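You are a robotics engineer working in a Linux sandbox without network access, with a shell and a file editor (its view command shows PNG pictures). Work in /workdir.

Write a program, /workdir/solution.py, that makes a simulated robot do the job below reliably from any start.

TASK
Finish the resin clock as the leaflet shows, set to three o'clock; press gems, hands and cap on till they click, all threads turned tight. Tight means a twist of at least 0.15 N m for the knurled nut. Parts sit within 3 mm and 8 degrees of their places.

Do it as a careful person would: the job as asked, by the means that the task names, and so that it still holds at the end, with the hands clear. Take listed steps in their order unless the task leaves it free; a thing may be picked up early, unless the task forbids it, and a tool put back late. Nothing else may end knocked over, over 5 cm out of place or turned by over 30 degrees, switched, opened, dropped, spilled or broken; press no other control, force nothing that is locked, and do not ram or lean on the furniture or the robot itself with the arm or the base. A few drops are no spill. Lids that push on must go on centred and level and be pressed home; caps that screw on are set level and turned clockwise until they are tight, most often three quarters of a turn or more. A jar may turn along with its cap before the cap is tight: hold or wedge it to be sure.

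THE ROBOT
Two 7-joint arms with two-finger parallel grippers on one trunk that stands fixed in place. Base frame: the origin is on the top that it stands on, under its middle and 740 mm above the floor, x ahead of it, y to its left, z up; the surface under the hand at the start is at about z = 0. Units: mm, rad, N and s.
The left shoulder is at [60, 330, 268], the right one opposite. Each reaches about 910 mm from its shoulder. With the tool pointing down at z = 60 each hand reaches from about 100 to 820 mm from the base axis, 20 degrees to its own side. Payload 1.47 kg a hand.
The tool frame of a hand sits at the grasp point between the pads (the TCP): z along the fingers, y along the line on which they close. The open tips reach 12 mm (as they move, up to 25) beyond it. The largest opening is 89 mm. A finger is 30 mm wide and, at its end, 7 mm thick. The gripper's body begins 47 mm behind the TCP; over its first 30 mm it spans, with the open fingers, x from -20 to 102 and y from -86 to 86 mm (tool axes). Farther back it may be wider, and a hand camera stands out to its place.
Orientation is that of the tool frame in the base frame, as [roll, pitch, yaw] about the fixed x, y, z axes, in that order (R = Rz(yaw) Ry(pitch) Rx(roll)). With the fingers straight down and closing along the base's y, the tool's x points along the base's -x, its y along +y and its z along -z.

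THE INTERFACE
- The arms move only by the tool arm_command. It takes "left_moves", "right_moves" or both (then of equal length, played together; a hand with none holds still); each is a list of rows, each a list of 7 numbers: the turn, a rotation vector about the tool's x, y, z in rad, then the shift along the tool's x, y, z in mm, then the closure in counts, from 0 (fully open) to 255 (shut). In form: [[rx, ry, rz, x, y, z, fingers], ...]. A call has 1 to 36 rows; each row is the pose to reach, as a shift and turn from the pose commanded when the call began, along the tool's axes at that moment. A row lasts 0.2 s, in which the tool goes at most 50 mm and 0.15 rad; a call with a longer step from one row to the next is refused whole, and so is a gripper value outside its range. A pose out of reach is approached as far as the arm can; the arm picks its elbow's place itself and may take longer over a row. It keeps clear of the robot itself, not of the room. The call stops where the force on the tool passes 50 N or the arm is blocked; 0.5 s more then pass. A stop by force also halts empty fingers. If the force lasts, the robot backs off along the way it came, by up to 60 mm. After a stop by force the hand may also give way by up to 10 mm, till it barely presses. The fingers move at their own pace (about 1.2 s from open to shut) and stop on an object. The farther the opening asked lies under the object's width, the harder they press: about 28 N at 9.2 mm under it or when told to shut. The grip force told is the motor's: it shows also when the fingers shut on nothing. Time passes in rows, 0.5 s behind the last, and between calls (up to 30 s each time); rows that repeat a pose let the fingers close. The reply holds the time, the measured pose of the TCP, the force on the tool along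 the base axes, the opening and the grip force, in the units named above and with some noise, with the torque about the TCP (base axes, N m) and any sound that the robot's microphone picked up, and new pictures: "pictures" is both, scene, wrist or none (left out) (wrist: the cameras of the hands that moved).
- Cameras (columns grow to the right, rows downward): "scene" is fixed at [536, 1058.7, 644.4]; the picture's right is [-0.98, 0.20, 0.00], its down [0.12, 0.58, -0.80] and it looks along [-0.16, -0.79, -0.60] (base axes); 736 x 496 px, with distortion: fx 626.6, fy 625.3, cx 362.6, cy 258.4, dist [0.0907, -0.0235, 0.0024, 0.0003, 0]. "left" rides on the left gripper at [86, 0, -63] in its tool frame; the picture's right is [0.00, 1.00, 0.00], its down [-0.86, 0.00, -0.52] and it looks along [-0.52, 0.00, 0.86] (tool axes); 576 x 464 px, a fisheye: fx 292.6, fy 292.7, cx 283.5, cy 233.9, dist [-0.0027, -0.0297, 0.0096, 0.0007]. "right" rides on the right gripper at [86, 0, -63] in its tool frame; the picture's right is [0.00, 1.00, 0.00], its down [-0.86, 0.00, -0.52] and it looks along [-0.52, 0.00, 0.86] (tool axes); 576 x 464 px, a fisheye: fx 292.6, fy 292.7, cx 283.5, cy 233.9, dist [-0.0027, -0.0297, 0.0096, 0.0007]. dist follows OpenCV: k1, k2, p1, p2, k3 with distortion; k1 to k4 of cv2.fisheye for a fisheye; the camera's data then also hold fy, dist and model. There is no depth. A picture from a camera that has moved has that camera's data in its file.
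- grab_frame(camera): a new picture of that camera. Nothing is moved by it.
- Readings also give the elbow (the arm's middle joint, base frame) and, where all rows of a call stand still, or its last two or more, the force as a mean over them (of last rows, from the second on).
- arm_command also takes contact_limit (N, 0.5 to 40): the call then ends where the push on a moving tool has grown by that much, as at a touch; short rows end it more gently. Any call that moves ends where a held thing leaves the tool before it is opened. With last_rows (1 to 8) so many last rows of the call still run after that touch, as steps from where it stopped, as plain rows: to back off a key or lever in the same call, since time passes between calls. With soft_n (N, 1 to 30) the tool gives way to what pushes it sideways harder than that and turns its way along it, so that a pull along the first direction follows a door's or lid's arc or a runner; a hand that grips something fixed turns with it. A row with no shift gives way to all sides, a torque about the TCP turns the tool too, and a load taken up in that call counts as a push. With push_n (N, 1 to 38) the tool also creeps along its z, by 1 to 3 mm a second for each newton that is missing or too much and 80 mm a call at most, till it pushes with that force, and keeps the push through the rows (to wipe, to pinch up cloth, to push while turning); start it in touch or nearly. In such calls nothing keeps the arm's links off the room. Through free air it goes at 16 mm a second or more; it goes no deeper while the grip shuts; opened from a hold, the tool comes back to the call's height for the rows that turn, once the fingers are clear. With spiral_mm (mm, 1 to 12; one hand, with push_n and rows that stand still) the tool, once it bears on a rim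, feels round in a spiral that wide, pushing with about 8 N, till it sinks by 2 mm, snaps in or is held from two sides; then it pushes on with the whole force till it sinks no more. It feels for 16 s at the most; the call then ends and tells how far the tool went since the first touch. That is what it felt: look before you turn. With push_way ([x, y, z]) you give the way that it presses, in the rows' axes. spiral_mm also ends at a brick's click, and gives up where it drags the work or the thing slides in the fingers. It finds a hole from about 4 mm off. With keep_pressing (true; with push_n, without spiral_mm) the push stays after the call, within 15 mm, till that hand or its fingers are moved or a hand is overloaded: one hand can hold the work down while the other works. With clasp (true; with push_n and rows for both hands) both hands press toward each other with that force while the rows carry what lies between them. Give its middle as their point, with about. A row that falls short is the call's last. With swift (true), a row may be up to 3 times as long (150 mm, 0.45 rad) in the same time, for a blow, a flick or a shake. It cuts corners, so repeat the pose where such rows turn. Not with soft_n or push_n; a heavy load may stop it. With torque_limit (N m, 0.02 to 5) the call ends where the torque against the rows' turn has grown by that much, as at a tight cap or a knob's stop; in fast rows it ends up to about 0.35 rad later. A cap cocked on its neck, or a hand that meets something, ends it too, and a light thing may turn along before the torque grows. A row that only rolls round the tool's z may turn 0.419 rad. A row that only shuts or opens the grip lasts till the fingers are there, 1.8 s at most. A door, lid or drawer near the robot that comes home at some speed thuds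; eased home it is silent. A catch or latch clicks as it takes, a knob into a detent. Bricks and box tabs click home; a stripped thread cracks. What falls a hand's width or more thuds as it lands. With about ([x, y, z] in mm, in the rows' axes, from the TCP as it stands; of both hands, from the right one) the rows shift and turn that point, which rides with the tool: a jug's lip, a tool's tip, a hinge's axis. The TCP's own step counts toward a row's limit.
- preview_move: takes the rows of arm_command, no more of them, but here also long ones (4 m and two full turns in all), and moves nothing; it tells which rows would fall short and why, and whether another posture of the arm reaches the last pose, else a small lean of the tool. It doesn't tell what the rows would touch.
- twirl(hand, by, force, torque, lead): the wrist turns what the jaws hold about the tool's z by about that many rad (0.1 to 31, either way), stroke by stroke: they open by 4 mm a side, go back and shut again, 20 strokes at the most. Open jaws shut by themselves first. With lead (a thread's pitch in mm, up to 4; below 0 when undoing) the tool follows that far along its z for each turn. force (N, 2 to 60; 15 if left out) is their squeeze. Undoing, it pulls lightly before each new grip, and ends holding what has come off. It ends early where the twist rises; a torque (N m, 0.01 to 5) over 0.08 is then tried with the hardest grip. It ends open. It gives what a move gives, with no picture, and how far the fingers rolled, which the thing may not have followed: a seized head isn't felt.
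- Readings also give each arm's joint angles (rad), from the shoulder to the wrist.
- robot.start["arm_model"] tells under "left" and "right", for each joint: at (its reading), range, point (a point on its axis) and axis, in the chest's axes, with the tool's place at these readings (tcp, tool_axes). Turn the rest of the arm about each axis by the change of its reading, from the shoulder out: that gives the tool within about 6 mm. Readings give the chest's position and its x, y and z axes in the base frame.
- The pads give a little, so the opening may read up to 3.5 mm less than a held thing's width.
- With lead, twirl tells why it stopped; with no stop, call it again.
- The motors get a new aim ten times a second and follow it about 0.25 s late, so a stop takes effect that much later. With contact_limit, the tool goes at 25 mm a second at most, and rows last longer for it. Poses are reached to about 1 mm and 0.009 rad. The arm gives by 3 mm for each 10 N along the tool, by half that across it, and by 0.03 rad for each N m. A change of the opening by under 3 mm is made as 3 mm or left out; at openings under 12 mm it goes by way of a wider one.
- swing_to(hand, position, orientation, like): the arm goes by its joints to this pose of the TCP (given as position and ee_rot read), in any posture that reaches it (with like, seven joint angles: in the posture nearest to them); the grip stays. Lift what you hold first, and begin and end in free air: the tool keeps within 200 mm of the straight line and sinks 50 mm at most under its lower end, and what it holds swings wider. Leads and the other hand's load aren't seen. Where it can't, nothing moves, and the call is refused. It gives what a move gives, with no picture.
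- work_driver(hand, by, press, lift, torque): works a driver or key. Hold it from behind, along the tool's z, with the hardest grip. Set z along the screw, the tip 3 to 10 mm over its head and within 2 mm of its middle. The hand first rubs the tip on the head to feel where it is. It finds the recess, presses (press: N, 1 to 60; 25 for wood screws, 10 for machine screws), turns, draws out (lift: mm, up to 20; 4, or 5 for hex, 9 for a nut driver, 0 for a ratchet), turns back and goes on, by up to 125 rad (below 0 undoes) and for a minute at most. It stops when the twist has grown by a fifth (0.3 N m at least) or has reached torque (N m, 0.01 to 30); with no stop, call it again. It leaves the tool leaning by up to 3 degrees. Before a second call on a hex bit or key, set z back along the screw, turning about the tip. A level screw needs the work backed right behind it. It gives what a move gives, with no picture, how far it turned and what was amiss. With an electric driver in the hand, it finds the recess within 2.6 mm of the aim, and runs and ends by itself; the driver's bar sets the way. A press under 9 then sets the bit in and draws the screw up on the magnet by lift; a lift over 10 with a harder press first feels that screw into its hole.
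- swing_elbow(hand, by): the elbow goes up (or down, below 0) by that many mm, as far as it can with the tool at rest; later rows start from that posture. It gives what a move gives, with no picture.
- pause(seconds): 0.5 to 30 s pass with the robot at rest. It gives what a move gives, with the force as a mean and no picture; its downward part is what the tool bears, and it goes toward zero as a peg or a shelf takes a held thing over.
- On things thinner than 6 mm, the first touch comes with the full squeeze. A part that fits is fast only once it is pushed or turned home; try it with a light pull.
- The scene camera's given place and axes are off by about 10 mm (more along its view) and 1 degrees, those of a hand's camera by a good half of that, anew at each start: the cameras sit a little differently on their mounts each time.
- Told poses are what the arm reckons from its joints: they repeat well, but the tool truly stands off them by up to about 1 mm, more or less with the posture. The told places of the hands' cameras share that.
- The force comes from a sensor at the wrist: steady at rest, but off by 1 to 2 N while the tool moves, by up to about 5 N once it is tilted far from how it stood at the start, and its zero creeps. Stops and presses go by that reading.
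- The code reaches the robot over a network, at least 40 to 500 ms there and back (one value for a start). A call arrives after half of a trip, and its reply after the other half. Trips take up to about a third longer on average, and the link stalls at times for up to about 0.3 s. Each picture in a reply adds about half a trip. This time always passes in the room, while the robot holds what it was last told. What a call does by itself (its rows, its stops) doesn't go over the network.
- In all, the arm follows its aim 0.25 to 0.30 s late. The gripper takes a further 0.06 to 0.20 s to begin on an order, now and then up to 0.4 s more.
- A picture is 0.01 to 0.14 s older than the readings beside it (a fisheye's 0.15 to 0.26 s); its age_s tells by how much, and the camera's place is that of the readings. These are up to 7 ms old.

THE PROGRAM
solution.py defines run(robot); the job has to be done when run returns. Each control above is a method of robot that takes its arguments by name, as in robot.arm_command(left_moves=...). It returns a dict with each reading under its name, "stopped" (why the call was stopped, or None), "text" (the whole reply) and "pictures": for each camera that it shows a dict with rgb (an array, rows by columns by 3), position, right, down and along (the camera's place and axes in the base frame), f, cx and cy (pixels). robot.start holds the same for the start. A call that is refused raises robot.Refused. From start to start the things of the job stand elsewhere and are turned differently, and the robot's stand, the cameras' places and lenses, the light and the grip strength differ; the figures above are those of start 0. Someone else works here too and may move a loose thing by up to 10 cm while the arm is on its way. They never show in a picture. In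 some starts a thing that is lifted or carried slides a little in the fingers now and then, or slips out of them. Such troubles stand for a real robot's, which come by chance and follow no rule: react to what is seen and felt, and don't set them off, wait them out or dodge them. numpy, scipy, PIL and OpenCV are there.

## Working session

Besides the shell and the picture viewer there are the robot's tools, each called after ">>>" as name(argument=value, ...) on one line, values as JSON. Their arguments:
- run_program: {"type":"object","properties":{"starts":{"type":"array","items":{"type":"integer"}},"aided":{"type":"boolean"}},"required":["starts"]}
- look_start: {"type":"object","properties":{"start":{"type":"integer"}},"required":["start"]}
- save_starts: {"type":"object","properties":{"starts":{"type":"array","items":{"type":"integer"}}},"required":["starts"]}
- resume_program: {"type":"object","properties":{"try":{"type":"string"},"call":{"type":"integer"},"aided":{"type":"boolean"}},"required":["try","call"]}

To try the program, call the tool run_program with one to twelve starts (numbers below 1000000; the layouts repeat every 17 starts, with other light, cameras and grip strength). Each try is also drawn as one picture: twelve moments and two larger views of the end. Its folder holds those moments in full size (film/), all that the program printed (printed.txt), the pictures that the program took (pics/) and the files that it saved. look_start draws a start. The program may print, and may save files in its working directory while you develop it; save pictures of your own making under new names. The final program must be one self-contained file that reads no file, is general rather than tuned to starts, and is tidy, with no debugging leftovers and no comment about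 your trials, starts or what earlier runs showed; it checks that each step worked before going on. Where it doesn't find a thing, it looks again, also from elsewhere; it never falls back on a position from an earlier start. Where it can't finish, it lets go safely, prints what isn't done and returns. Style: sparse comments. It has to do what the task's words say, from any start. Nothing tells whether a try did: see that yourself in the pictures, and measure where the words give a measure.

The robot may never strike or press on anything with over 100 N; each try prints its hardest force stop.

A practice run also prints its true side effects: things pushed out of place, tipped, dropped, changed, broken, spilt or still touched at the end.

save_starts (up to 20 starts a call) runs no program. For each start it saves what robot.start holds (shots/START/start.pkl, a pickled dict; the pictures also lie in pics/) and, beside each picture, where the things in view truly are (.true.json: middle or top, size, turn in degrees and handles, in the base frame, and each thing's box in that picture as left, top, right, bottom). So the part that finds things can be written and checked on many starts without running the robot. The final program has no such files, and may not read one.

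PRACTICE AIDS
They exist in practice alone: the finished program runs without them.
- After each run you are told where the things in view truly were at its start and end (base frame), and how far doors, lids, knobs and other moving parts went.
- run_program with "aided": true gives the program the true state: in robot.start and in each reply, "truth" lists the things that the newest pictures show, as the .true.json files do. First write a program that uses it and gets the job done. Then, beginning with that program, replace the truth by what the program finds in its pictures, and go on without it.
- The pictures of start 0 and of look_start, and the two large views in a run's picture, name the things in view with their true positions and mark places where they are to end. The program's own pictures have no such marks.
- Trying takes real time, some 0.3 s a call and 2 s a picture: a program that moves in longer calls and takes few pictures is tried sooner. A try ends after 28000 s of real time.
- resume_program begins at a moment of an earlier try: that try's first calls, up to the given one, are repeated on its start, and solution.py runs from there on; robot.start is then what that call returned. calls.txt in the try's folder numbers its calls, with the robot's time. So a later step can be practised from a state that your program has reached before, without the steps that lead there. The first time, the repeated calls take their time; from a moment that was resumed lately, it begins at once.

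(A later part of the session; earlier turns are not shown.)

```bash
cd /workdir; cat src/a_base.py src/b_dial.py
```

```text
"""Finishes the resin clock as its leaflet shows. Units: mm, rad, N."""
import contextlib
import copy
import itertools
import re
from collections import namedtuple

import cv2
import numpy as np
from scipy import ndimage
from scipy.optimize import least_squares, minimize
from scipy.spatial import ConvexHull
from scipy.spatial.distance import cdist
from scipy.spatial.transform import Rotation

UP = np.array([0.0, 0.0, 1.0])
TOOL_DOWN = np.diag([-1.0, 1.0, -1.0])
SIDE = {'left': 1, 'right': -1}
SHOULDER = {'left': np.array([60.0, 330.0, 0.0]), 'right': np.array([60.0, -330.0, 0.0])}
SHOULDER_Z, UPPER_ARM, FOREARM = 268.0, 298.0, 360.0
CAMERA = np.array([86.0, 0.0, -88.0])  # in the tool's axes, from between the fingertips
TIP = 25.0  # from the TCP to the fingertips
OPEN, SHUT = 89.0, 0.0
CARRY, HOVER = 110.0, 55.0
RIGHTS_ITSELF = 0.5  # a tilt from which a squat part falls onto its foot

DIAL_Z, DIAL_R, HOLE_R = 32.0, 118.0, 95.0
PLATE_Z, HOLDER_Z, SPINDLE_TOP = 20.0, 15.0, 76.0


class Trouble(Exception):
    pass


def norm(v):
    return np.linalg.norm(v, axis=-1)


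def unit(v):
    return v / norm(v)[..., None]


def apart(a, b):
    return norm(np.asarray(a)[..., :2] - np.asarray(b)[..., :2])


def wrap(angle, period=2 * np.pi):
    return (angle + period / 2) % period - period / 2


def ramp(x, low, high):
    return np.clip((x - low) / (high - low), 0, 1)


def turn(vector):
    return cv2.Rodrigues(np.asarray(vector, float))[0]


def heading(angle):
    return np.array([np.cos(angle), np.sin(angle), 0.0])


def bearing(v):
    return float(np.arctan2(v[1], v[0]))


def at_height(p, z):
    return np.array([p[0], p[1], z], float)


def around(count):
    return np.arange(count) * 2 * np.pi / count


def attitude(yaw, tilt=0.0, spin=0.0):
    """Turned to yaw, tipped so that the top leans toward yaw, then spun about its own axis."""
    return turn(UP * yaw) @ turn([0, tilt, 0]) @ turn(UP * spin)


def tool(yaw, lean=0.0):
    """Fingers down with the camera looking toward yaw; a positive lean takes the camera higher."""
    return attitude(yaw, lean) @ TOOL_DOWN


def split(R):
    """Yaw and remaining tilt (a rotation vector) of a tool orientation."""
    _, _, z, w = Rotation.from_matrix(R @ TOOL_DOWN).as_quat()
    yaw = wrap(2 * np.arctan2(z, w))
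    return yaw, Rotation.from_matrix(tool(yaw).T @ R).as_rotvec()


class Frame:
    """A place on the table with axes as on the leaflet: right, up (toward yaw) and height."""

    def __init__(self, x, y, yaw):
        self.centre, self.yaw = np.array([x, y, 0.0]), yaw
        self.axes = np.array([heading(yaw - np.pi / 2), heading(yaw), UP])

    def local(self, points):
        return (points - self.centre) @ self.axes.T

    def point(self, right, up, z):
        return self.centre + np.stack(np.broadcast_arrays(right, up, z), -1) @ self.axes

    def toward(self, hour):
        return self.yaw - hour * np.pi / 6

    def holes(self):
        return self.point(HOLE_R * np.sin(around(12)), HOLE_R * np.cos(around(12)), DIAL_Z)


class View:
    """A picture with its camera; mount is a correction (shift, turn) in the camera's axes."""

    def __init__(self, picture, mount=None, balance=1.0, gap=OPEN):
        self.picture, self.rgb, self.balance, self.gap = picture, picture['rgb'], balance, gap
        u, _, vt = np.linalg.svd(np.array([picture['right'], picture['down'], picture['along']], float).T)
        self.R, self.p = u @ vt, np.array(picture['position'], float)
        if mount is not None:
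            self.p, self.R = self.p + self.R @ mount[:3], self.R @ turn(mount[3:])
        self.focal = np.array([picture['f'], picture['fy']])
        self.centre = np.array([picture['cx'], picture['cy']])
        self.k = np.array(picture['dist'], float)
        self.fisheye = picture['model'] == 'fisheye'
        self.blank = np.zeros(self.rgb.shape[:2], np.uint8)

    def without(self, pieces, margin):
        """The same view with small convex pieces blanked out."""
        view = copy.copy(self)
        view.blank = self.blank.copy()
        for piece in pieces:
            if np.any((piece - self.p) @ self.R[:, 2] > 0):
                corners = cv2.convexHull(np.int32(self.project(piece).round()))
                cv2.fillConvexPoly(view.blank, corners, 1)
                cv2.polylines(view.blank, [corners], True, 1, int(1 + 2 * margin * self.focal[0] / norm(piece.mean(0) - self.p)))
        return view

    def stretch(self, angle):
        s = angle * angle
        return 1 + s * (self.k[0] + s * (self.k[1] + s * (self.k[2] + s * self.k[3])))

    def project(self, points):
        q = (np.asarray(points, float) - self.p) @ self.R
        r = np.hypot(q[..., 0], q[..., 1]) + 1e-9
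        angle = np.minimum(np.arctan2(r, q[..., 2]), 1.45)
        if self.fisheye:
            spread = angle * self.stretch(angle)
        else:
            t = np.tan(np.minimum(angle, 1.0))
            spread = t * (1 + self.k[0] * t ** 2 + self.k[1] * t ** 4)
        return self.centre + self.focal * q[..., :2] * (spread / r)[..., None]

    def hit(self, pixels, z):
        q = (np.asarray(pixels, float) - self.centre) / self.focal
        angle = r = norm(q) + 1e-9
        for _ in range(10):
            angle = r / self.stretch(angle)
        ray = np.concatenate([q * (np.sin(angle) / r)[..., None], np.cos(angle)[..., None]], -1) @ self.R.T
        return self.p + ray * ((z - self.p[2]) / np.minimum(ray[..., 2], -1e-3))[..., None]

    def sample(self, points, image=None):
        where = self.project(points).astype(np.float32)
        return cv2.remap(self.rgb if image is None else image, where[..., 0], where[..., 1], cv2.INTER_LINEAR)

    def shows(self, points):
        """Whether points are in the picture, clear of the lens's rim and of the gripper."""
        pixels = self.project(points)
        size = np.array(self.rgb.shape[1::-1])
        column, row = np.moveaxis(np.clip(pixels.round().astype(int), 0, size - 1), -1, 0)
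        inside = np.all((pixels > 2) & (pixels < size - 3), -1) & (self.blank[row, column] == 0)
        if not self.fisheye:
            return inside
        u, v = np.moveaxis((pixels - self.centre) / self.focal, -1, 0)
        past_fingers = (v < 0.09 + 0.08 * ramp(self.gap, 50, OPEN)) | (np.abs(u) < 0.0038 * self.gap - 0.05)
        return inside & (np.hypot(u, v) < 0.97) & (v < 0.6) & past_fingers


class Load(namedtuple('Load', 'kind middle turn gap grip')):
    """A held part; its middle and turn are in the tool's axes."""

    def blade(self):
        spheres = self.kind.spheres[1:]
        return np.c_[self.middle + (spheres[:, :3] - self.kind.middle * UP) @ self.turn.T, spheres[:, 3]]


class Arm:
    """One arm; poses are (tip, R), with the tip between the fingertips."""

    def __init__(self, rig, side):
        self.rig, self.side, self.shoulder = rig, side, SHOULDER[side]
        self.opening, self.load = OPEN, None
        self.mount, self.balance = None, 1.0

    def read(self, name):
        return np.array(self.rig.reply[f'{self.side}_{name}'], float)

    @property
    def R(self):
        return Rotation.from_euler('xyz', self.read('ee_rot')).as_matrix()

    @property
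    def tip(self):
        return self.read('position') + self.R[:, 2] * TIP

    @property
    def gap(self):
        return float(self.read('finger_gap'))

    def holds(self):
        return self.load is not None and self.gap > 0.6 * self.load.gap and 'left the tool' not in self.rig.reply['text']

    def counts(self):
        return 255 if self.opening <= SHUT else float(np.clip((89.3 - self.opening) / 0.35, 0, 255))

    def twist(self, tip, yaw):
        """The last joint's share of a yaw, zero in the middle of its range."""
        return wrap(yaw - bearing(tip - self.shoulder) - np.pi)

    def wrist(self, tip, R):
        """Where the last joint but one stands, off the tool's axis toward the shoulder."""
        on_axis = tip - 272 * R[:, 2]
        inward = at_height(self.shoulder, SHOULDER_Z) - on_axis
        return on_axis + 76 * unit(inward - (inward @ R[:, 2]) * R[:, 2])

    def elbow(self, tip, R):
        """Where the elbow stands for a pose when it is as high as it can be."""
        root = at_height(self.shoulder, SHOULDER_Z)
        reach = self.wrist(tip, R) - root
        span = norm(reach)
        rise = np.arcsin(reach[2] / span) + np.arccos(np.clip((UPPER_ARM ** 2 + span ** 2 - FOREARM ** 2) / (2 * UPPER_ARM * span), -1, 1))
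        return root + UPPER_ARM * (np.cos(rise) * heading(bearing(reach)) + np.sin(rise) * UP)

    def span(self, tip, R):
        return norm(self.wrist(tip, R) - at_height(self.shoulder, SHOULDER_Z))

    def strain(self, tip, R):
        """A penalty for poses near the ends of the arm's range."""
        sideways = abs(R[:, 2] @ heading(bearing(tip - self.shoulder) + np.pi / 2))
        return (max(self.span(tip, R) - 610, 0) + 0.5 * max(200 - apart(tip - 272 * R[:, 2], self.shoulder), 0)
                + 30 * max(abs(self.twist(tip, split(R)[0])) - 2.5, 0) + 120 * max(sideways - 0.3, 0))

    def wound(self):
        """Whether the upper arm or the forearm has rolled far out of the arm's plane."""
        return np.abs(self.read('joint angles')[[2, 4]]).max() > 1.0

    def unwinding(self, bend=0.0):
        """Joint angles in small steps to a plain posture with the fingers down; the elbow bends more on the way."""
        side, twist = SIDE[self.side], np.clip(self.twist(self.tip, split(self.R)[0]), -2.5, 2.5)
        now, plain = self.read('joint angles'), [-side * bearing(self.tip - self.shoulder), -0.33, 0, 2.27, 0, 1.2, side * twist]
        postures = np.linspace(now, plain, int(np.abs(plain - now).max() / 0.35) + 2)
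        postures[:, 3] += bend * np.sin(np.linspace(0, np.pi, len(postures)))
        return postures[1:]

    def pose_at(self, angles):
        model = self.rig.robot.start['arm_model'][self.side]
        p, R = np.array(model['tcp']), np.array(model['tool_axes']).T
        for change, point, axis in list(zip(angles - model['at'], model['point'], model['axis']))[::-1]:
            joint = turn(change * np.array(axis))
            p, R = point + joint @ (p - point), joint @ R
        return p + SHOULDER_Z * UP + TIP * R[:, 2], R

    def swing(self, postures):
        """Goes through postures by the joints, as far as there is a way."""
        with contextlib.suppress(self.rig.robot.Refused):
            for angles in postures:
                tip, R = self.pose_at(angles)
                self.rig.call('swing_to', hand=self.side, position=(tip - TIP * R[:, 2]).tolist(),
                              orientation=Rotation.from_matrix(R).as_euler('xyz').tolist(), like=angles.tolist())

    def spheres(self, pose=None):
        """Spheres that wrap the arm's links as they stand, or as they would for a pose."""
        tip, R = pose or (self.tip, self.R)
        out = bearing(tip - self.shoulder) if pose else -SIDE[self.side] * self.read('joint angles')[0]
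        root = at_height(self.shoulder, SHOULDER_Z)
        joints = [root, root + 62 * heading(out + np.pi / 2), self.elbow(tip, R) if pose else self.read('elbow'), self.wrist(tip, R), tip]
        return np.array([[*p, 62] for a, b in zip(joints, joints[1:]) for p in np.linspace(a, b, 5)])

    def raise_elbow(self, slack=0.0):
        if norm(self.read('elbow') - self.elbow(self.tip, self.R)) > slack:
            self.rig.call('swing_elbow', hand=self.side, by=200)

    def route(self, stops, step=45.0):
        """Poses in small steps through the stops, turning the way the wrist has room for."""
        tip, (yaw, tilt) = self.tip, split(self.R)
        joint = SIDE[self.side] * self.read('joint angles')[6]
        twist = joint + wrap(self.twist(tip, yaw) - joint)
        poses = []
        for goal, R in stops:
            goal_yaw, goal_tilt = split(R)
            sweep = wrap(bearing(goal - self.shoulder) - bearing(tip - self.shoulder))
            change = wrap(goal_yaw - yaw)
            if abs(twist + change - sweep) > max(np.pi, abs(twist) + 0.15):
                change -= 2 * np.pi * np.sign(twist + change - sweep)
            turning = abs(change) + norm(goal_tilt - tilt)
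            count = int(np.ceil(max(1, (norm(goal - tip) + TIP * turning) / step, turning / 0.13)))
            for s in np.arange(1, count + 1) / count:
                poses.append((tip + s * (goal - tip), tool(yaw + s * change) @ turn(tilt + s * (goal_tilt - tilt))))
            tip, yaw, tilt, twist = goal, yaw + change, goal_tilt, twist + change - sweep
        return poses

    def rows(self, poses):
        p0, R0 = self.read('position'), self.R
        rows, spin = [], np.zeros(3)
        for tip, R in poses:
            short = Rotation.from_matrix(R0.T @ R).as_rotvec()
            spin = min((short + k * 2 * np.pi * short / (norm(short) + 1e-9) for k in (0, -1, 1)), key=lambda v: norm(v - spin))
            rows.append([*spin.tolist(), *(R0.T @ (tip - R[:, 2] * TIP - p0)).tolist(), self.counts()])
        return rows

    def reaches(self, poses):
        """Whether the arm could follow the poses, but for a slight miss of the first; nothing moves."""
        sparse = poses[::-1][::len(poses) // 34 + 1][::-1]
        try:
            reply = self.rig.robot.preview_move(**{f'{self.side}_moves': self.rows(sparse)})
        except self.rig.robot.Refused:
            return False
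        slight = len(sparse) > 1 and re.search(r'row 1 \(row 1: the arm would meet[^;]*; short by [0-6]\.', reply['text'])
        return bool(slight) or 'fall short' not in reply['text']

    def command(self, rows, look=False, **options):
        reply = self.rig.call('arm_command', **{f'{self.side}_moves': rows},
                              pictures='wrist' if look else 'none', **options)
        return View(reply['pictures'][self.side], self.mount, self.balance, self.gap) if look else None

    def follow(self, poses, **options):
        """Runs the poses and tells whether the last one was reached without a stop."""
        count = 22 if options else 12
        for _ in range(len(poses) // count + 3):
            poses = self.route(poses[:1]) + poses[1:]
            self.command(self.rows(poses[:count]), **options)
            poses = poses[count:]
            if self.rig.reply['stopped'] or 'out of reach' in self.rig.reply['text']:
                return False
            if not poses:
                return True
            if not options:
                self.raise_elbow(100)
        return False

    def move(self, tip, R, step=45.0, **options):
        return self.follow(self.route([(tip, R)], step), **options)

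    def lift(self, height, step=45.0):
        if self.tip[2] < height:
            self.move(at_height(self.tip, height), self.R, step)

    def settle(self, tip, R, within=0.8):
        for _ in range(6):
            miss = tip - self.tip
            if norm(miss[:2]) < within and norm(miss) < 1.5 and np.linalg.norm(self.R - R) < 0.025:
                break
            self.move(tip - 0.4 * miss * (norm(miss) < 2.5), R, step=20)

    def stay(self, rows=1, **options):
        return self.command([[0.0] * 6 + [self.counts()]] * rows, **options)

    def grip(self, opening):
        self.opening = opening
        self.stay()

    def seize(self, grip, middle):
        self.grip(SHUT)
        self.load = Load(grip.part.kind, self.R.T @ (middle - self.tip) * [1, 0, 1], self.R.T @ grip.part.R, self.gap, grip)

    def look(self):
        return self.stay(look=True)


class Rig:
    def __init__(self, robot):
        self.robot, self.reply = robot, robot.start
        self.arms = [Arm(self, side) for side in SIDE]
        self.clicked, self.chance = False, np.random.default_rng(0)

    def call(self, name, **arguments):
        self.reply = getattr(self.robot, name)(**arguments)
        self.clicked |= bool(re.search(r'heard.*(snap|click)', self.reply['text']))
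        return self.reply


def plane(middle, half, step, z):
    """Points of a level square; rows run along x and columns along y."""
    s = np.arange(-half, half + step / 2, step)
    x, y = np.meshgrid(middle[0] + s, middle[1] + s, indexing='ij')
    return np.stack([x, y, np.full_like(x, z)], -1)


def match(views, points, quality, pattern, size, yaws, least=0.3):
    """The frame in which a pattern (right, up -> weights) best fits qualities of the colours at the points."""
    votes, weights = 0, 0.02
    for view in views:
        steep = (view.p[2] - points[..., 2]) / norm(points - view.p)
        weight = np.atleast_3d(view.shows(points) * ramp(steep, 0.3, 0.9) ** 2)
        votes, weights = votes + weight * np.atleast_3d(quality(view, points)), weights + weight
    seen = cv2.split(np.float32(votes / weights))
    patch = plane([0, 0], size, norm(points[0, 1] - points[0, 0]), 0)
    best, frame = least, None
    for yaw in yaws:
        kernel = np.atleast_3d(pattern(*np.moveaxis(Frame(0, 0, yaw).local(patch), -1, 0)[:2]))
        score = sum(cv2.filter2D(layer, -1, weight, borderType=cv2.BORDER_CONSTANT)
                    for layer, weight in zip(seen, cv2.split(kernel / kernel.max(-1).clip(0).sum())))
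        cell = np.unravel_index(score.argmax(), score.shape)
        if score[cell] > best:
            best, frame = score[cell], Frame(*points[cell][:2], yaw)
    return frame


def rough_dial(views):
    """Matches the dial's sea and shallows, its pale sky and plate, and the wood around them."""
    def blue_pale_warm(view, points):
        warmth = hues(view, points) @ [1, -1, 0]
        blue, warm = ramp(-warmth, 0.2, 0.5), ramp(warmth, 0.2, 0.45)
        return np.dstack([blue, 1 - blue - warm, warm])

    def dial(right, up):
        disc, square = np.hypot(right, up) < DIAL_R, np.maximum(np.abs(right), np.abs(up))
        zones = np.dstack([disc & (up < -15), disc & (up < 10), square < 125, square < 160, square > 0]).argmax(-1)
        return np.array([(3, -1, -3), (1, 0, -3), (-3, 1, -2), (-2, -1, 0.5), (0, 0, 0)])[zones]

    return match(views, plane([400, 0], 700, 5.0, DIAL_Z), blue_pale_warm, dial, 230, around(72), 0.36)


def dark_spots(view, middle, half=150):
    """Pixels at the centres of hole-sized dark spots at the dial's height."""
    step = 0.5
    points = plane(middle, half, step, DIAL_Z)
    level = view.sample(points, view.rgb.max(-1)).astype(np.float32)
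    ground = cv2.morphologyEx(cv2.GaussianBlur(level, (0, 0), 1.5), cv2.MORPH_CLOSE, np.ones((25, 25), np.uint8))
    labels, _ = ndimage.label(cv2.GaussianBlur(level, (0, 0), 1) < 0.55 * ground)
    spots = []
    for i, box in enumerate(ndimage.find_objects(labels), 1):
        blob = points[box][labels[box] == i]
        if 12 < len(blob) * step ** 2 < 60 and np.ptp(blob, axis=0).max() < 10 and view.shows(blob).all():
            spots.append(view.project(blob.mean(0)))
    return np.array(spots).reshape(-1, 2)


def ring_of_holes(spots, guess):
    """The hours and indices of the spots that form a ring of holes, turned as near to the guess as they allow."""
    z = spots[:, 0] + 1j * spots[:, 1]
    best, found = 4.5, None
    for (a, b), steps in itertools.product(itertools.permutations(z, 2), range(2, 7)):
        spoke = (a - b) / (1 - np.exp(1j * steps * np.pi / 6))
        if 0.8 < abs(spoke) / HOLE_R < 1.2:
            yaw = guess.yaw + wrap(np.angle(spoke) - guess.yaw, np.pi / 6)
            misses = np.abs((a - spoke + abs(spoke) * np.exp(1j * (yaw - around(12))))[:, None] - z)
            score = ramp(misses.min(1), 12, 3).sum()
            if score > best:
                hours = np.flatnonzero(misses.min(1) < 10)
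                best, found = score, (hours, misses.argmin(1)[hours])
    return found


def calibrate(views, guess):
    """The camera's mount and the dial's frame from views of the holes, or None if they disagree."""
    sightings = []
    for view in views:
        pixels = dark_spots(view, guess.centre)
        ring = ring_of_holes(view.hit(pixels, DIAL_Z), guess)
        if ring:
            sightings.append((view.picture, ring[0], pixels[ring[1]]))
    if len(sightings) < 4:
        return None

    def errors(x):
        holes = Frame(*x[6:]).holes()
        return np.concatenate([(View(picture, x[:6]).project(holes[hours]) - pixels).ravel()
                               for picture, hours, pixels in sightings] + [x[:3] / 40, x[3:6] / 0.08])

    x = np.r_[np.zeros(6), guess.centre[:2], guess.yaw]
    for loss, scale in (('soft_l1', 5.0), ('cauchy', 0.7)):
        fit = least_squares(errors, x, loss=loss, f_scale=scale, x_scale=[1, 1, 1, 0.005, 0.005, 0.005, 1, 1, 0.01])
        x = fit.x
    return (x[:6], Frame(*x[6:])) if np.median(np.abs(fit.fun)) < 0.8 else None
```

```bash
cd /workdir; cat src/c_parts.py src/d_room.py
```

```text
PALETTE = {
    'wood': [(170, 146, 128), (147, 119, 98), (127, 96, 67), (118, 85, 54), (95, 69, 49), (99, 67, 39), (70, 48, 32)],
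    'holder': [(218, 192, 150), (184, 155, 110)],
    'clock': [(151, 163, 152), (116, 130, 116), (66, 76, 62), (122, 186, 191), (42, 143, 165), (28, 89, 128), (54, 109, 139)],
    'white': [(211, 210, 212), (165, 162, 160)],
    'black': [(14, 8, 5), (36, 24, 16), (34, 31, 29), (53, 48, 45), (82, 79, 79), (115, 112, 113)],
    'red': [(98, 25, 16), (143, 52, 48), (165, 35, 36), (200, 105, 105)],
    'orange': [(167, 91, 40), (171, 86, 24), (187, 93, 15), (105, 46, 10), (215, 130, 65)],
    'purple': [(107, 54, 135), (92, 57, 106), (50, 24, 52), (165, 130, 190)],
    'green': [(38, 61, 18), (51, 130, 53), (69, 116, 61), (120, 170, 120)],
    'pink': [(185, 111, 134), (207, 139, 162), (235, 195, 210), (75, 34, 38)],
    'brass': [(178, 138, 42), (124, 86, 15), (93, 61, 11), (52, 27, 2), (227, 214, 136), (255, 250, 180)]}
GROUNDS = ('wood', 'holder', 'clock')


def hue(rgb):
    r, g, b = np.moveaxis(np.log(np.asarray(rgb, np.float32) + 10), -1, 0)
    return np.stack([r - g, b - g, (r + g + b) / 9], -1)


def hues(view, points):
    return hue(view.sample(points, cv2.GaussianBlur(view.rgb, (0, 0), 0.6)) * view.balance)


def colours(view, points):
    """For each colour of the palette, how likely it is that the view shows it at the points."""
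    seen = hues(view, points).reshape(-1, 3)
    misses = np.array([cdist(seen, hue(shades)).min(1) for shades in PALETTE.values()], np.float32)
    weights = np.exp((misses.min(0) - misses) / 0.03)
    return dict(zip(PALETTE, (weights / weights.sum(0)).reshape(-1, *points.shape[:2])))


def lathe(*profile, sides=12):
    return np.array([radius * heading(angle) + z * UP for radius, z in profile for angle in around(sides)])


def slab(height, *outline):
    return np.array([(x, side * y, z) for x, y in outline for side in (1, -1) for z in (0, height)], float)


class Kind:
    """A sort of part: convex pieces around an upright axis, and the tilts at which it can come to rest."""

    def __init__(self, name, colour, pieces, width, middle, depth, tilts=(0,), yaws=(0,), blade=(), squat=False):
        self.name, self.colour, self.width, self.middle, self.depth = name, colour, width, middle, depth
        self.hulls, self.yaws = [ConvexHull(piece) for piece in pieces], yaws
        self.blade, self.bladed, self.glossy = blade, len(blade) > 0, name == 'black gem'
        self.bore, self.squat = lathe((2.4, 0)) if name == 'cap' else None, squat
        self.rests = [(tilt, 0.0) for tilt in np.radians(tilts)] + [(np.pi / 2, np.pi / 2), (np.pi / 2, -np.pi / 2)] * self.bladed
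        self.vertices = np.vstack(pieces)
        self.height, self.length = self.vertices[:, 2].max(), self.vertices[:, 0].max()
        along = np.arange(14, self.length, 10) if self.bladed else ()
        self.spheres = np.array([(0, 0, middle, width / 2 + 1), *((x, 0, 0, 6) for x in along)], float)

    def facings(self, tilt):
        """The yaws to try at a tilt."""
        return self.yaws if len(self.yaws) > 1 or np.sin(tilt) < 0.01 else around(8)


def gem(colour, r, tilts):
    pieces = [lathe((r, 8), (r, 17), (r * 0.55, 21)), lathe((2.7, 0), (3.5, 1), (3.5, 8), sides=8)]
    return Kind(f'{colour} gem', colour, pieces, 2 * r, 12.5, 2.0, tilts)


def hand(name, overturned, *outline):
    return Kind(name, 'black', [lathe((8, 0), (8, 9)), slab(1.5, *outline)], 16, 4.5, 2.0, (0, overturned), around(36), outline)


GEMS = {'black': gem('black', 11, (0, 45, 90, 141, 180)),
        **{colour: gem(colour, 9, (0, 53, 90, 135, 180)) for colour in ('red', 'orange', 'purple', 'green')}}
PETAL = slab(8, (0, 0), (16, 6.6), (21.5, 2), (22.5, 0))
ROSETTE = Kind('rosette', 'pink', [PETAL @ turn(UP * angle) for angle in around(8)], 43, 4, 2.5, yaws=around(32)[:4])
NUT = Kind('nut', 'brass', [lathe((12, 0), (12, 9), sides=16)], 24, 4.5, 1.2, (0, 90), squat=True)
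HOUR_HAND = hand('hour hand', 171, (6, 3.4), (40, 7.3), (56, 0))
MINUTE_HAND = hand('minute hand', 174, (6, 3.4), (57.5, 5), (80, 0))
CAP = Kind('cap', 'brass', [lathe((7, 0), (7, 9.5), (5, 12), (1, 13))], 14, 6, 3.5, (0, 90, 132, 170), squat=True)
KINDS = [*GEMS.values(), ROSETTE, NUT, HOUR_HAND, MINUTE_HAND, CAP]

SPINDLE_AND_SUN = [lathe((5, DIAL_Z), (4, 51), (2, SPINDLE_TOP)), lathe((15, 0), (15, 1)) + [35, 47, DIAL_Z]]
LEAFLET = [(slab(2, (-35, 30), (35, 30)) + [right, up, 0]) @ turn([-slope, 0, 0])
           for slope, rows in ((0, 3), (np.pi / 3, 5)) for up in 30 + 60 * np.arange(rows) for right in range(-175, 176, 70)]
CAMERA_STAND = [lathe((46, 0), (46, 70)), slab(38, (-95, 24), (0, 24)) + 70 * UP, slab(38, (0, 24), (68, 24)) + 70 * UP,
                *(lathe((18, z), (18, z + 60)) + [-5, -3, 0] for z in range(100, 400, 60))]


class Part:
    """A part at rest on a floor, placed by the middle of its body."""

    def __init__(self, kind, x, y, yaw, tilt, floor, spin=0.0):
        self.kind, self.yaw, self.tilt, self.floor, self.spin = kind, yaw, tilt, floor, spin
        self.R = attitude(yaw, tilt, spin)
        lift = kind.middle * self.R[2, 2] - (kind.vertices @ self.R[2]).min()
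        self.middle = np.array([x, y, floor + lift])
        self.foot = self.middle - kind.middle * self.R[:, 2]
        self.score = self.match = self.margin = 0.0

    def shifted(self, dx, dy, dyaw):
        return Part(self.kind, self.middle[0] + dx, self.middle[1] + dy, self.yaw + dyaw, self.tilt, self.floor, self.spin)

    def overturned(self):
        part = Part(self.kind, *self.middle[:2], self.yaw + np.pi, np.pi - self.tilt, self.floor)
        part.score, part.match = self.score, self.match
        return part

    def lowered(self, tilt):
        """A hand that stands on its point, let down about that point to another tilt."""
        far_end = [self.kind.length, 0, -self.kind.middle]
        return Part(self.kind, *(self.middle + (self.R - attitude(self.yaw, tilt)) @ far_end)[:2], self.yaw, tilt, self.floor)

    def pieces(self):
        return [self.foot + hull.points @ self.R.T for hull in self.kind.hulls]

    def spheres(self):
        return np.c_[self.foot + self.kind.spheres[:, :3] @ self.R.T, self.kind.spheres[:, 3]]

    def covers(self, place):
        spheres = self.spheres()
        return np.any(apart(spheres, place) < spheres[:, 3] + 3)

    def nears(self, other):
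        mine, theirs = self.spheres(), other.spheres()
        return np.any(cdist(mine[:, :2], theirs[:, :2]) < mine[:, 3:] + theirs[:, 3] + 15)

    def plausible(self):
        return self.match > 0.42 and self.score > 6


class Patch:
    """What one view says for and against a kind of part on a level square."""

    def __init__(self, view, place, kind):
        half = 16 + 1.1 * kind.length
        self.eye, self.z, self.step = view.p, place[2], 0.2 + half / 200
        points = plane(place, half, self.step, self.z)
        self.corner = points[0, 0, :2]
        share, seen, self.shown = colours(view, points), hues(view, points), view.shows(points)
        paper = cv2.morphologyEx(share['white'], cv2.MORPH_OPEN, np.ones((round(13 / self.step),) * 2))
        ground, glint = sum(share[name] for name in GROUNDS) + 0.5 * paper, share['white'] - paper
        change = seen - np.median(seen[ground >= np.median(ground)], 0)
        own = share[kind.colour]
        if kind.glossy:
            own = own * ramp(seen[..., 0] - seen[..., 1], 0.45, 0.25)
            evidence = 2 * own + glint * 1.5 - 1
            dark = ramp(-change[..., 2], 0.03, 0.2)
            shade = 0.5 * dark * (1 - own) - 0.5 * (own + glint) - 0.3 * (1 - dark)
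        else:
            unlike = np.maximum(ramp(norm(change), 0, 0.4), glint)
            evidence = own - ground + 4 * (unlike - cv2.GaussianBlur(unlike, (0, 0), 1.5 / self.step))
            pits = cv2.morphologyEx(seen[..., 2], cv2.MORPH_BLACKHAT, np.ones((round(7 / self.step),) * 2))
            shade = evidence + 4 * ramp(pits, 0.02, 0.15) - 1.5
        self.own, self.glint, self.evidence, self.shade = (np.float32(a * self.shown) for a in (own, glint, evidence, shade))

    def cells(self, part, points):
        """Where points of a part fall on the square, in sixteenths of a cell."""
        rays = part.foot + points @ part.R.T - self.eye
        cast = (self.eye + rays * ((self.z - self.eye[2]) / rays[:, 2:]))[:, :2]
        return ((cast - self.corner)[:, ::-1] * 16 / self.step).round().astype(np.int32)

    def outline(self, part):
        """2 where the part shows its own colour, 1 in the cap's bore and where a black gem mirrors the table."""
        mask = np.zeros(self.own.shape, np.uint8)
        sight = unit(self.eye - part.middle)
        for hull in part.kind.hulls[::1 if sight @ part.R[:, 2] < 0 else -1]:
            cells = self.cells(part, hull.points)
            cv2.fillConvexPoly(mask, cv2.convexHull(cells), 1 if part.kind.glossy else 2, shift=4)
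            if part.kind.glossy:
                normals = hull.equations[:, :3] @ part.R.T
                facing = normals @ sight
                cv2.fillPoly(mask, cells[hull.simplices[(facing > 0) & (2 * facing * normals[:, 2] > sight[2])]], 2, shift=4)
        if part.kind.bore is not None and sight @ part.R[:, 2] < -0.1:
            cv2.fillConvexPoly(mask, self.cells(part, part.kind.bore), 1, shift=4)
        return mask

    def score(self, part):
        mask = self.outline(part)
        return float(self.evidence[mask == 2].sum() + self.shade[mask == 1].sum()) * self.step ** 2

    def match(self, part):
        """How fully the colour fills the part's outline and leaves its surroundings free."""
        mask = self.outline(part)
        rim = (cv2.dilate(mask, np.ones((3, 3)), iterations=round(4 / self.step)) > 0) & (mask == 0)
        filled = (self.own + self.glint)[mask == 2].sum() / max(self.shown[mask == 2].sum(), 0.75 * np.sum(mask == 2), 1)
        return filled - cv2.mean(self.own, np.uint8(rim))[0]


def polish(part, patches, steps):
    def scored(trial):
        trial.score = np.mean([patch.score(trial) for patch in patches])
        return trial

    moves = [(1, 0, 0), (0, 1, 0)] + [(0, 0, 1 / part.kind.length)] * (len(part.kind.facings(part.tilt)) > 1)
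    part = scored(part)
    for step in steps:
        for _ in range(6):
            best = max((scored(part.shifted(*np.multiply(move, s))) for move in moves for s in (step, -step)),
                       key=lambda trial: trial.score)
            if best.score <= part.score:
                break
            part = best
    return part


def identify(views, place, kinds, floors, upright=False):
    """The part of one of the kinds (all of a colour) that best explains what the views show near a place."""
    fits = []
    for kind in kinds:
        patches = [Patch(view, place, kind) for view in views]
        for (tilt, spin), floor in itertools.product(kind.rests[:1 if upright and kind is not NUT else None], floors):
            trials = [Part(kind, *(place - x * attitude(yaw, tilt, spin)[:, 0])[:2], yaw, tilt, floor, spin)
                      for yaw in kind.facings(tilt) for x in kind.spheres[:, 0]]
            trials = [polish(trial, patches, () if kind.bladed else (3,)) for trial in trials]
            trials.sort(key=lambda trial: -trial.score)
            part = max((polish(trial, patches, (3, 1.5, 0.7, 0.3)) for trial in trials[:3]), key=lambda trial: trial.score)
            part.match = np.mean([patch.match(part) for patch in patches])
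            part.score = part.score * (np.clip(part.match, 0.1, 0.6) / 0.6 if upright else 1) + 6 * (tilt == 0)
            fits.append(part)
    best, *others = sorted(fits, key=lambda part: -part.score)
    best.margin = (best.score - others[0].score) * len(views) if others else np.inf
    return best


def pieces_of(parts):
    return [piece for part in parts for piece in part.pieces()]


def alike(colour):
    return [kind for kind in KINDS if kind.colour == colour]


def box(q, low, high):
    """Signed distance from a box."""
    d = np.maximum(np.asarray(low) - q, q - np.asarray(high))
    return norm(np.maximum(d, 0)) + np.minimum(d.max(-1), 0)


def post(points, middle, radius, low, high):
    """Signed distance from an upright cylinder."""
    return box(np.stack([apart(points, middle), points[..., 2]], -1), [-radius, low], [radius, high])


def hand_spheres(opening):
    """Spheres (x, y, z, radius) that wrap the gripper, in the tool's axes from between the fingertips."""
    half = opening / 2
    finger = [(x, half + 3.5, z, 3.5) for x in (-12, -4, 4, 12) for z in (-3.5, -10)]
    finger += [(x, half + 7, z, 7) for x in (-9, 0, 9) for z in (-18, -31)]
    finger += [(0, half + 18, -50, 13), (0, 48 + 0.6 * half, -68, 11)]
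    body = [(0, 27, z, 30) for z in (-98, -130, -162)]
    middle = [(92, 0, -108, 24), (58, 0, -133, 12), (-42, 0, -118, 22), (-42, 0, -135, 22)]
    middle += [(0, 0, z, 46) for z in (-200, -245, -290)]
    return np.array([(x, s * y, z, r) for x, y, z, r in finger + body for s in (1, -1)] + middle, float)


def hovering(poses):
    return [(tip - HOVER * R[:, 2], R) for tip, R in poses]


class Room:
    """What the hands have to keep clear of."""

    def __init__(self, arms, dial):
        self.arms, self.dial, self.holder, self.leaflet = arms, dial, None, None
        self.parts, self.mounted = [], []

    def fixtures(self, points):
        """Distance from everything but the table, the loose parts and the arms' links."""
        q = self.dial.local(points)
        sheet = self.leaflet.local(points) if self.leaflet else q - [20, 150, 0]
        width = 215 if self.leaflet else 250
        distances = [
            box(q, [-127, -127, -50], [127, 127, 20]), post(points, self.dial.centre, DIAL_R, -50, DIAL_Z),
            post(points, self.dial.centre, 4, 0, SPINDLE_TOP),
            np.maximum(box(sheet, [-width, -50, -50], [width, 220, 275]), 0.5 * sheet[..., 2] - 0.866 * sheet[..., 1]),
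            400 - q[..., 1], 920 - np.abs(q[..., 0] + 40), box(q, [-900, 305, -50], [900, 500, 130]), box(q, [455, 215, -50], [900, 500, 60]),
            box(q, [-900, 160, 680], [900, 500, 900]), post(points, [0, 0], 50, -50, 70), box(points, [-100, -27, 70], [72, 27, 108]),
            post(points, [-5, -3], 20, 0, 900)]
        for shoulder in SHOULDER.values():
            distances += [post(points, shoulder, 64, -50, 12), post(points, shoulder, 48, 0, 320)]
        if self.holder:
            distances.append(box(self.holder.local(points), [-96, -71, -50], [96, 71, HOLDER_Z]))
        return np.min(distances, 0)

    def on_table(self, points, margin=0):
        return box(self.dial.local(points)[..., :2], [-660, -430], [660, 400]) < -margin

    def floor(self, points):
        """The height of what a part at these places would rest on."""
        on_holder = box(self.holder.local(points)[..., :2], [-95, -70], [95, 70]) < 0 if self.holder else False
        return np.select([apart(points, self.dial.centre) < DIAL_R,
                          box(self.dial.local(points)[..., :2], [-125, -125], [125, 125]) < 0, on_holder],
                         [DIAL_Z, PLATE_Z, HOLDER_Z], 0.0)

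    def find_furniture(self, views):
        """Measures the gem holder and the lower edge of the leaflet."""
        def board(right, up):
            outside = np.maximum(np.abs(right) - 95, np.abs(up) - 70)
            return np.where(outside < 0, 1.0, -1.0 * (outside < 20))

        def edge(right, up):
            return np.where((np.abs(right) < 210) & (up > 0), 1.0, -0.7) * (np.abs(up) < 14) * (np.abs(right) < 240)

        def paper(view, points):
            share = colours(view, points)
            return share['white'] + 0.5 * share['holder']

        yaws = self.dial.yaw + np.radians(np.arange(-30, 31))
        self.holder = match(views, plane(self.dial.point(-260, -20, 0), 240, 2.0, HOLDER_Z),
                            lambda view, points: colours(view, points)['holder'], board, 150, yaws) or self.holder
        self.leaflet = match(views, plane(self.dial.point(0, 180, 0), 330, 2.0, 0), paper, edge, 244, yaws[10:-10]) or self.leaflet

    def floors(self, place):
        """The heights at which the foot of a part near a place could be; a gem may stand in a hole."""
        levels = set(self.floor(place + 6 * np.array([heading(angle) for angle in around(4)])))
        if apart(self.dial.holes(), place).min() < 6:
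            levels.add(DIAL_Z - 7)
        return levels | {HOLDER_Z - 9} if HOLDER_Z in levels else levels

    def spot(self, views, middle, half):
        """The loose parts that the views show within a square, taken as upright."""
        if not views:
            return []
        points = plane(middle, half, 2.5, 0)
        points[..., 2] = self.floor(points) + 9
        free = (self.fixtures(points) > 2) & self.on_table(points)
        views = self.without_known(views)
        names = sorted({kind.colour for kind in KINDS})
        votes, total = np.zeros((len(names), len(views), *free.shape), np.float16), 0.1
        for k, view in enumerate(views):
            shown, share = view.shows(points), colours(view, points)
            weight = shown * free * (300 * (view.p[2] - points[..., 2]) / norm(points - view.p) ** 2) ** 2
            votes[:, k] = [weight * (cv2.blur(share[name] * shown, (5, 5)) + 0.001) for name in names]
            total = total + weight
        peaks, fits, parts = [], [], []
        for colour, vote in zip(names, votes):
            support = vote.sum(0, dtype=float) / total
            for i, j in np.argwhere((support > 0.3) & (support == ndimage.maximum_filter(support, 7))):
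                best = [views[k] for k in np.argsort(-vote[:, i, j])[:3] if vote[k, i, j] > 0]
                peaks.append((support[i, j], colour, points[i, j], best))
        for _, colour, place, best in sorted(peaks, key=lambda peak: -peak[0]):
            if not any(part.covers(place) and part.match > 0.68 for part, _, _ in fits):
                fits.append((identify(best, place, alike(colour), self.floors(place), upright=True), place, best))
        for part, place, best in sorted(fits, key=lambda fit: -fit[0].score * fit[0].match):
            if any(other.covers(place) for other in parts):
                continue
            if any(other.nears(part) and other.kind.colour == part.kind.colour for other in parts):
                rest = [view.without(pieces_of(parts), 1.0) for view in best]
                part = identify(rest, place, alike(part.kind.colour), self.floors(place), upright=True)
            if part.plausible() and self.on_table(part.middle) and not any(other.covers(part.middle) for other in parts):
                parts.append(part)
        return parts

    def without_known(self, views):
        """The views with the fixed things blanked out that could be taken for loose parts."""
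        known = CAMERA_STAND + pieces_of(self.mounted) + [self.dial.point(*piece.T) for piece in SPINDLE_AND_SUN]
        if self.leaflet:
            known += [self.leaflet.point(*piece.T) for piece in LEAFLET]
        return [view.without(known, 2.0) for view in views]

    def without_neighbours(self, views, part):
        others = pieces_of(other for other in self.parts if other is not part and other.nears(part))
        return [view.without(others, 0.5) for view in self.without_known(views)]

    def distance(self, arm, points, skip=None, arm_margin=10):
        spheres = np.vstack([part.spheres() for part in self.parts + self.mounted if part is not skip]
                            + [other.spheres() + [0, 0, 0, arm_margin] for other in self.arms if other is not arm])
        gaps = (cdist(points.reshape(-1, 3), spheres[:, :3]) - spheres[:, 3]).min(1)
        return np.minimum(self.fixtures(points), gaps.reshape(points.shape[:-1]))

    def clearance(self, arm, poses, opening, skip=None, arm_margin=10):
        """Per pose, the room left around the fingers and around the rest of the hand, the wrist and the elbow."""
        spheres = hand_spheres(opening)
        if arm.load:
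            spheres = np.vstack([spheres, arm.load.blade()])
        points = np.array([np.vstack([tip + spheres[:, :3] @ R.T, arm.wrist(tip, R), arm.elbow(tip, R)]) for tip, R in poses])
        radii, fingers = np.r_[spheres[:, 3], 70, 70], np.r_[spheres[:, 2] > -40, False, False]
        room = self.distance(arm, points, skip, arm_margin) - radii
        return room[:, fingers].min(1), np.minimum(room, points[..., 2] - radii)[:, ~fingers].min(1)

    def access(self, arm, poses, opening, skip=None):
        """Per pose, the room left around the hand there and on the way in along the fingers."""
        hover = hovering(poses)
        lifted = [(at_height(tip, max(tip[2], CARRY)), R) for tip, R in hover]
        return np.minimum.reduce([self.clearance(arm, poses, opening, skip)[1],
                                  *self.clearance(arm, hover, opening, skip), *self.clearance(arm, lifted, opening, skip)])

    def path(self, arm, tip, R, skip=None):
        """Poses that lift the hand, take it round the furniture and lower it to a pose; None if there's no room."""
        def ends(tip, R):
            rise = CARRY - tip[2] if tip[2] < CARRY - 8 else 0
            slanted = [tip - rise * R[:, 2] / max(-R[2, 2], 0.7)] if rise and R[2, 2] > -0.995 else []
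            return [tip + rise * UP] + slanted

        def swung(via, angle, R):
            return via, turn(UP * (bearing(via - arm.shoulder) - angle)) @ R

        def trial(leave, vias, enter):
            poses = arm.route([(leave, arm.R), *vias, (enter, R), (tip, R)])
            tips = np.array([p for p, _ in poses])
            room = np.minimum(*self.clearance(arm, poses, max(arm.opening, 20), skip, arm_margin=-20))
            ease = np.minimum.reduce([room, apart(tips, arm.shoulder) - 200, [660 - arm.span(*pose) for pose in poses]])
            blocked = room.min() < min(3, room[0] - 1, room[-1] - 1)
            cost = np.inf if blocked else np.sum(np.maximum(30 - ease, 0) ** 2) / 30 + len(poses)
            return cost, -1 if blocked else ease[tips[:, 2] > CARRY - 9].min(initial=99), poses

        leave, enter = min(itertools.product(ends(arm.tip, arm.R), ends(tip, R)), key=lambda e: trial(e[0], [], e[1])[0])
        trials = [trial(leave, [], enter)]
        if trials[0][1] < 30:
            height = max(leave[2], enter[2])
            start, end = wrap(bearing(leave - arm.shoulder)), wrap(bearing(enter - arm.shoulder))
            arc = [at_height(arm.shoulder + 320 * heading(a), height) for a in (start, (start + end) / 2, end)]
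            raised = [at_height(p, max(height, 240)) for p in (leave, enter)]
            trials.append(trial(leave, [(raised[0], arm.R), (raised[1], R)], enter))
            inward = [self.dial.point(np.clip(self.dial.local(p)[0], -400, 400), 0, height) for p in (leave, enter)]
            for via in arc + inward + [np.array([250, 0, height]), at_height(self.dial.centre, height)]:
                trials.append(trial(leave, [swung(via, start, arm.R), swung(via, end, R)], enter))
            trials.append(trial(leave, [swung(arc[0], start, arm.R), swung(arc[1], start, arm.R),
                                        swung(arc[1], end, R), swung(arc[2], end, R)], enter))
        cost, _, poses = min(trials, key=lambda t: t[0])
        return poses if cost < np.inf else None

    def ranked(self, arm, poses, scores, skip=None, entries=None):
        """Indices of the best poses that the arm can get to, each by way of its entry pose; best first."""
        scores = np.array([score - arm.strain(*pose) if score > -60 else -np.inf for pose, score in zip(poses, scores)])
        tips, turns = (np.array(column) for column in zip(*poses))
        for _ in range(14):
            i = int(np.argmax(scores))
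            if scores[i] < -60:
                return
            tip, R = poses[i]
            path = self.path(arm, *(entries or poses)[i], skip)
            if path and arm.reaches(path + [poses[i]]):
                yield i
            scores -= (12 * ramp(norm(R[:, 2] - turns[..., 2]) + norm(tip - tips) / 500, 0.25, 0)
                       * (1 + ramp(turns[..., 0] @ R[:, 0], 0.5, 1)))
            scores[i] = -np.inf

    def vantages(self, arm, point, distance, unlike, slant):
        """Poses that point the fingers at a place from a distance, and how good each is to look from."""
        grid = list(itertools.product(around(16), (0.0, 0.3, -0.3, 0.55)))
        poses = [(point - distance * tool(yaw, lean)[:, 2], tool(yaw, lean)) for yaw, lean in grid]
        room = np.minimum(*self.clearance(arm, poses, arm.opening))
        sights = np.array([tip + R @ CAMERA - point for tip, R in poses])
        blocked = self.fixtures(point + sights * np.linspace(0.25, 1, 12)[:, None, None]).min(0)
        scores = np.where(room > 4, np.minimum(room, 30), -np.inf) + np.minimum(blocked - 20, 0)
        scores -= [25 * abs(lean - slant) + 2 * abs(wrap(yaw - split(arm.R)[0])) for yaw, lean in grid]
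        for view in unlike:
            scores -= 35 * ramp(norm(unit(sights) - unit(view.p - point)), min(0.75, 130 / distance), 0.1)
        return poses, scores
```

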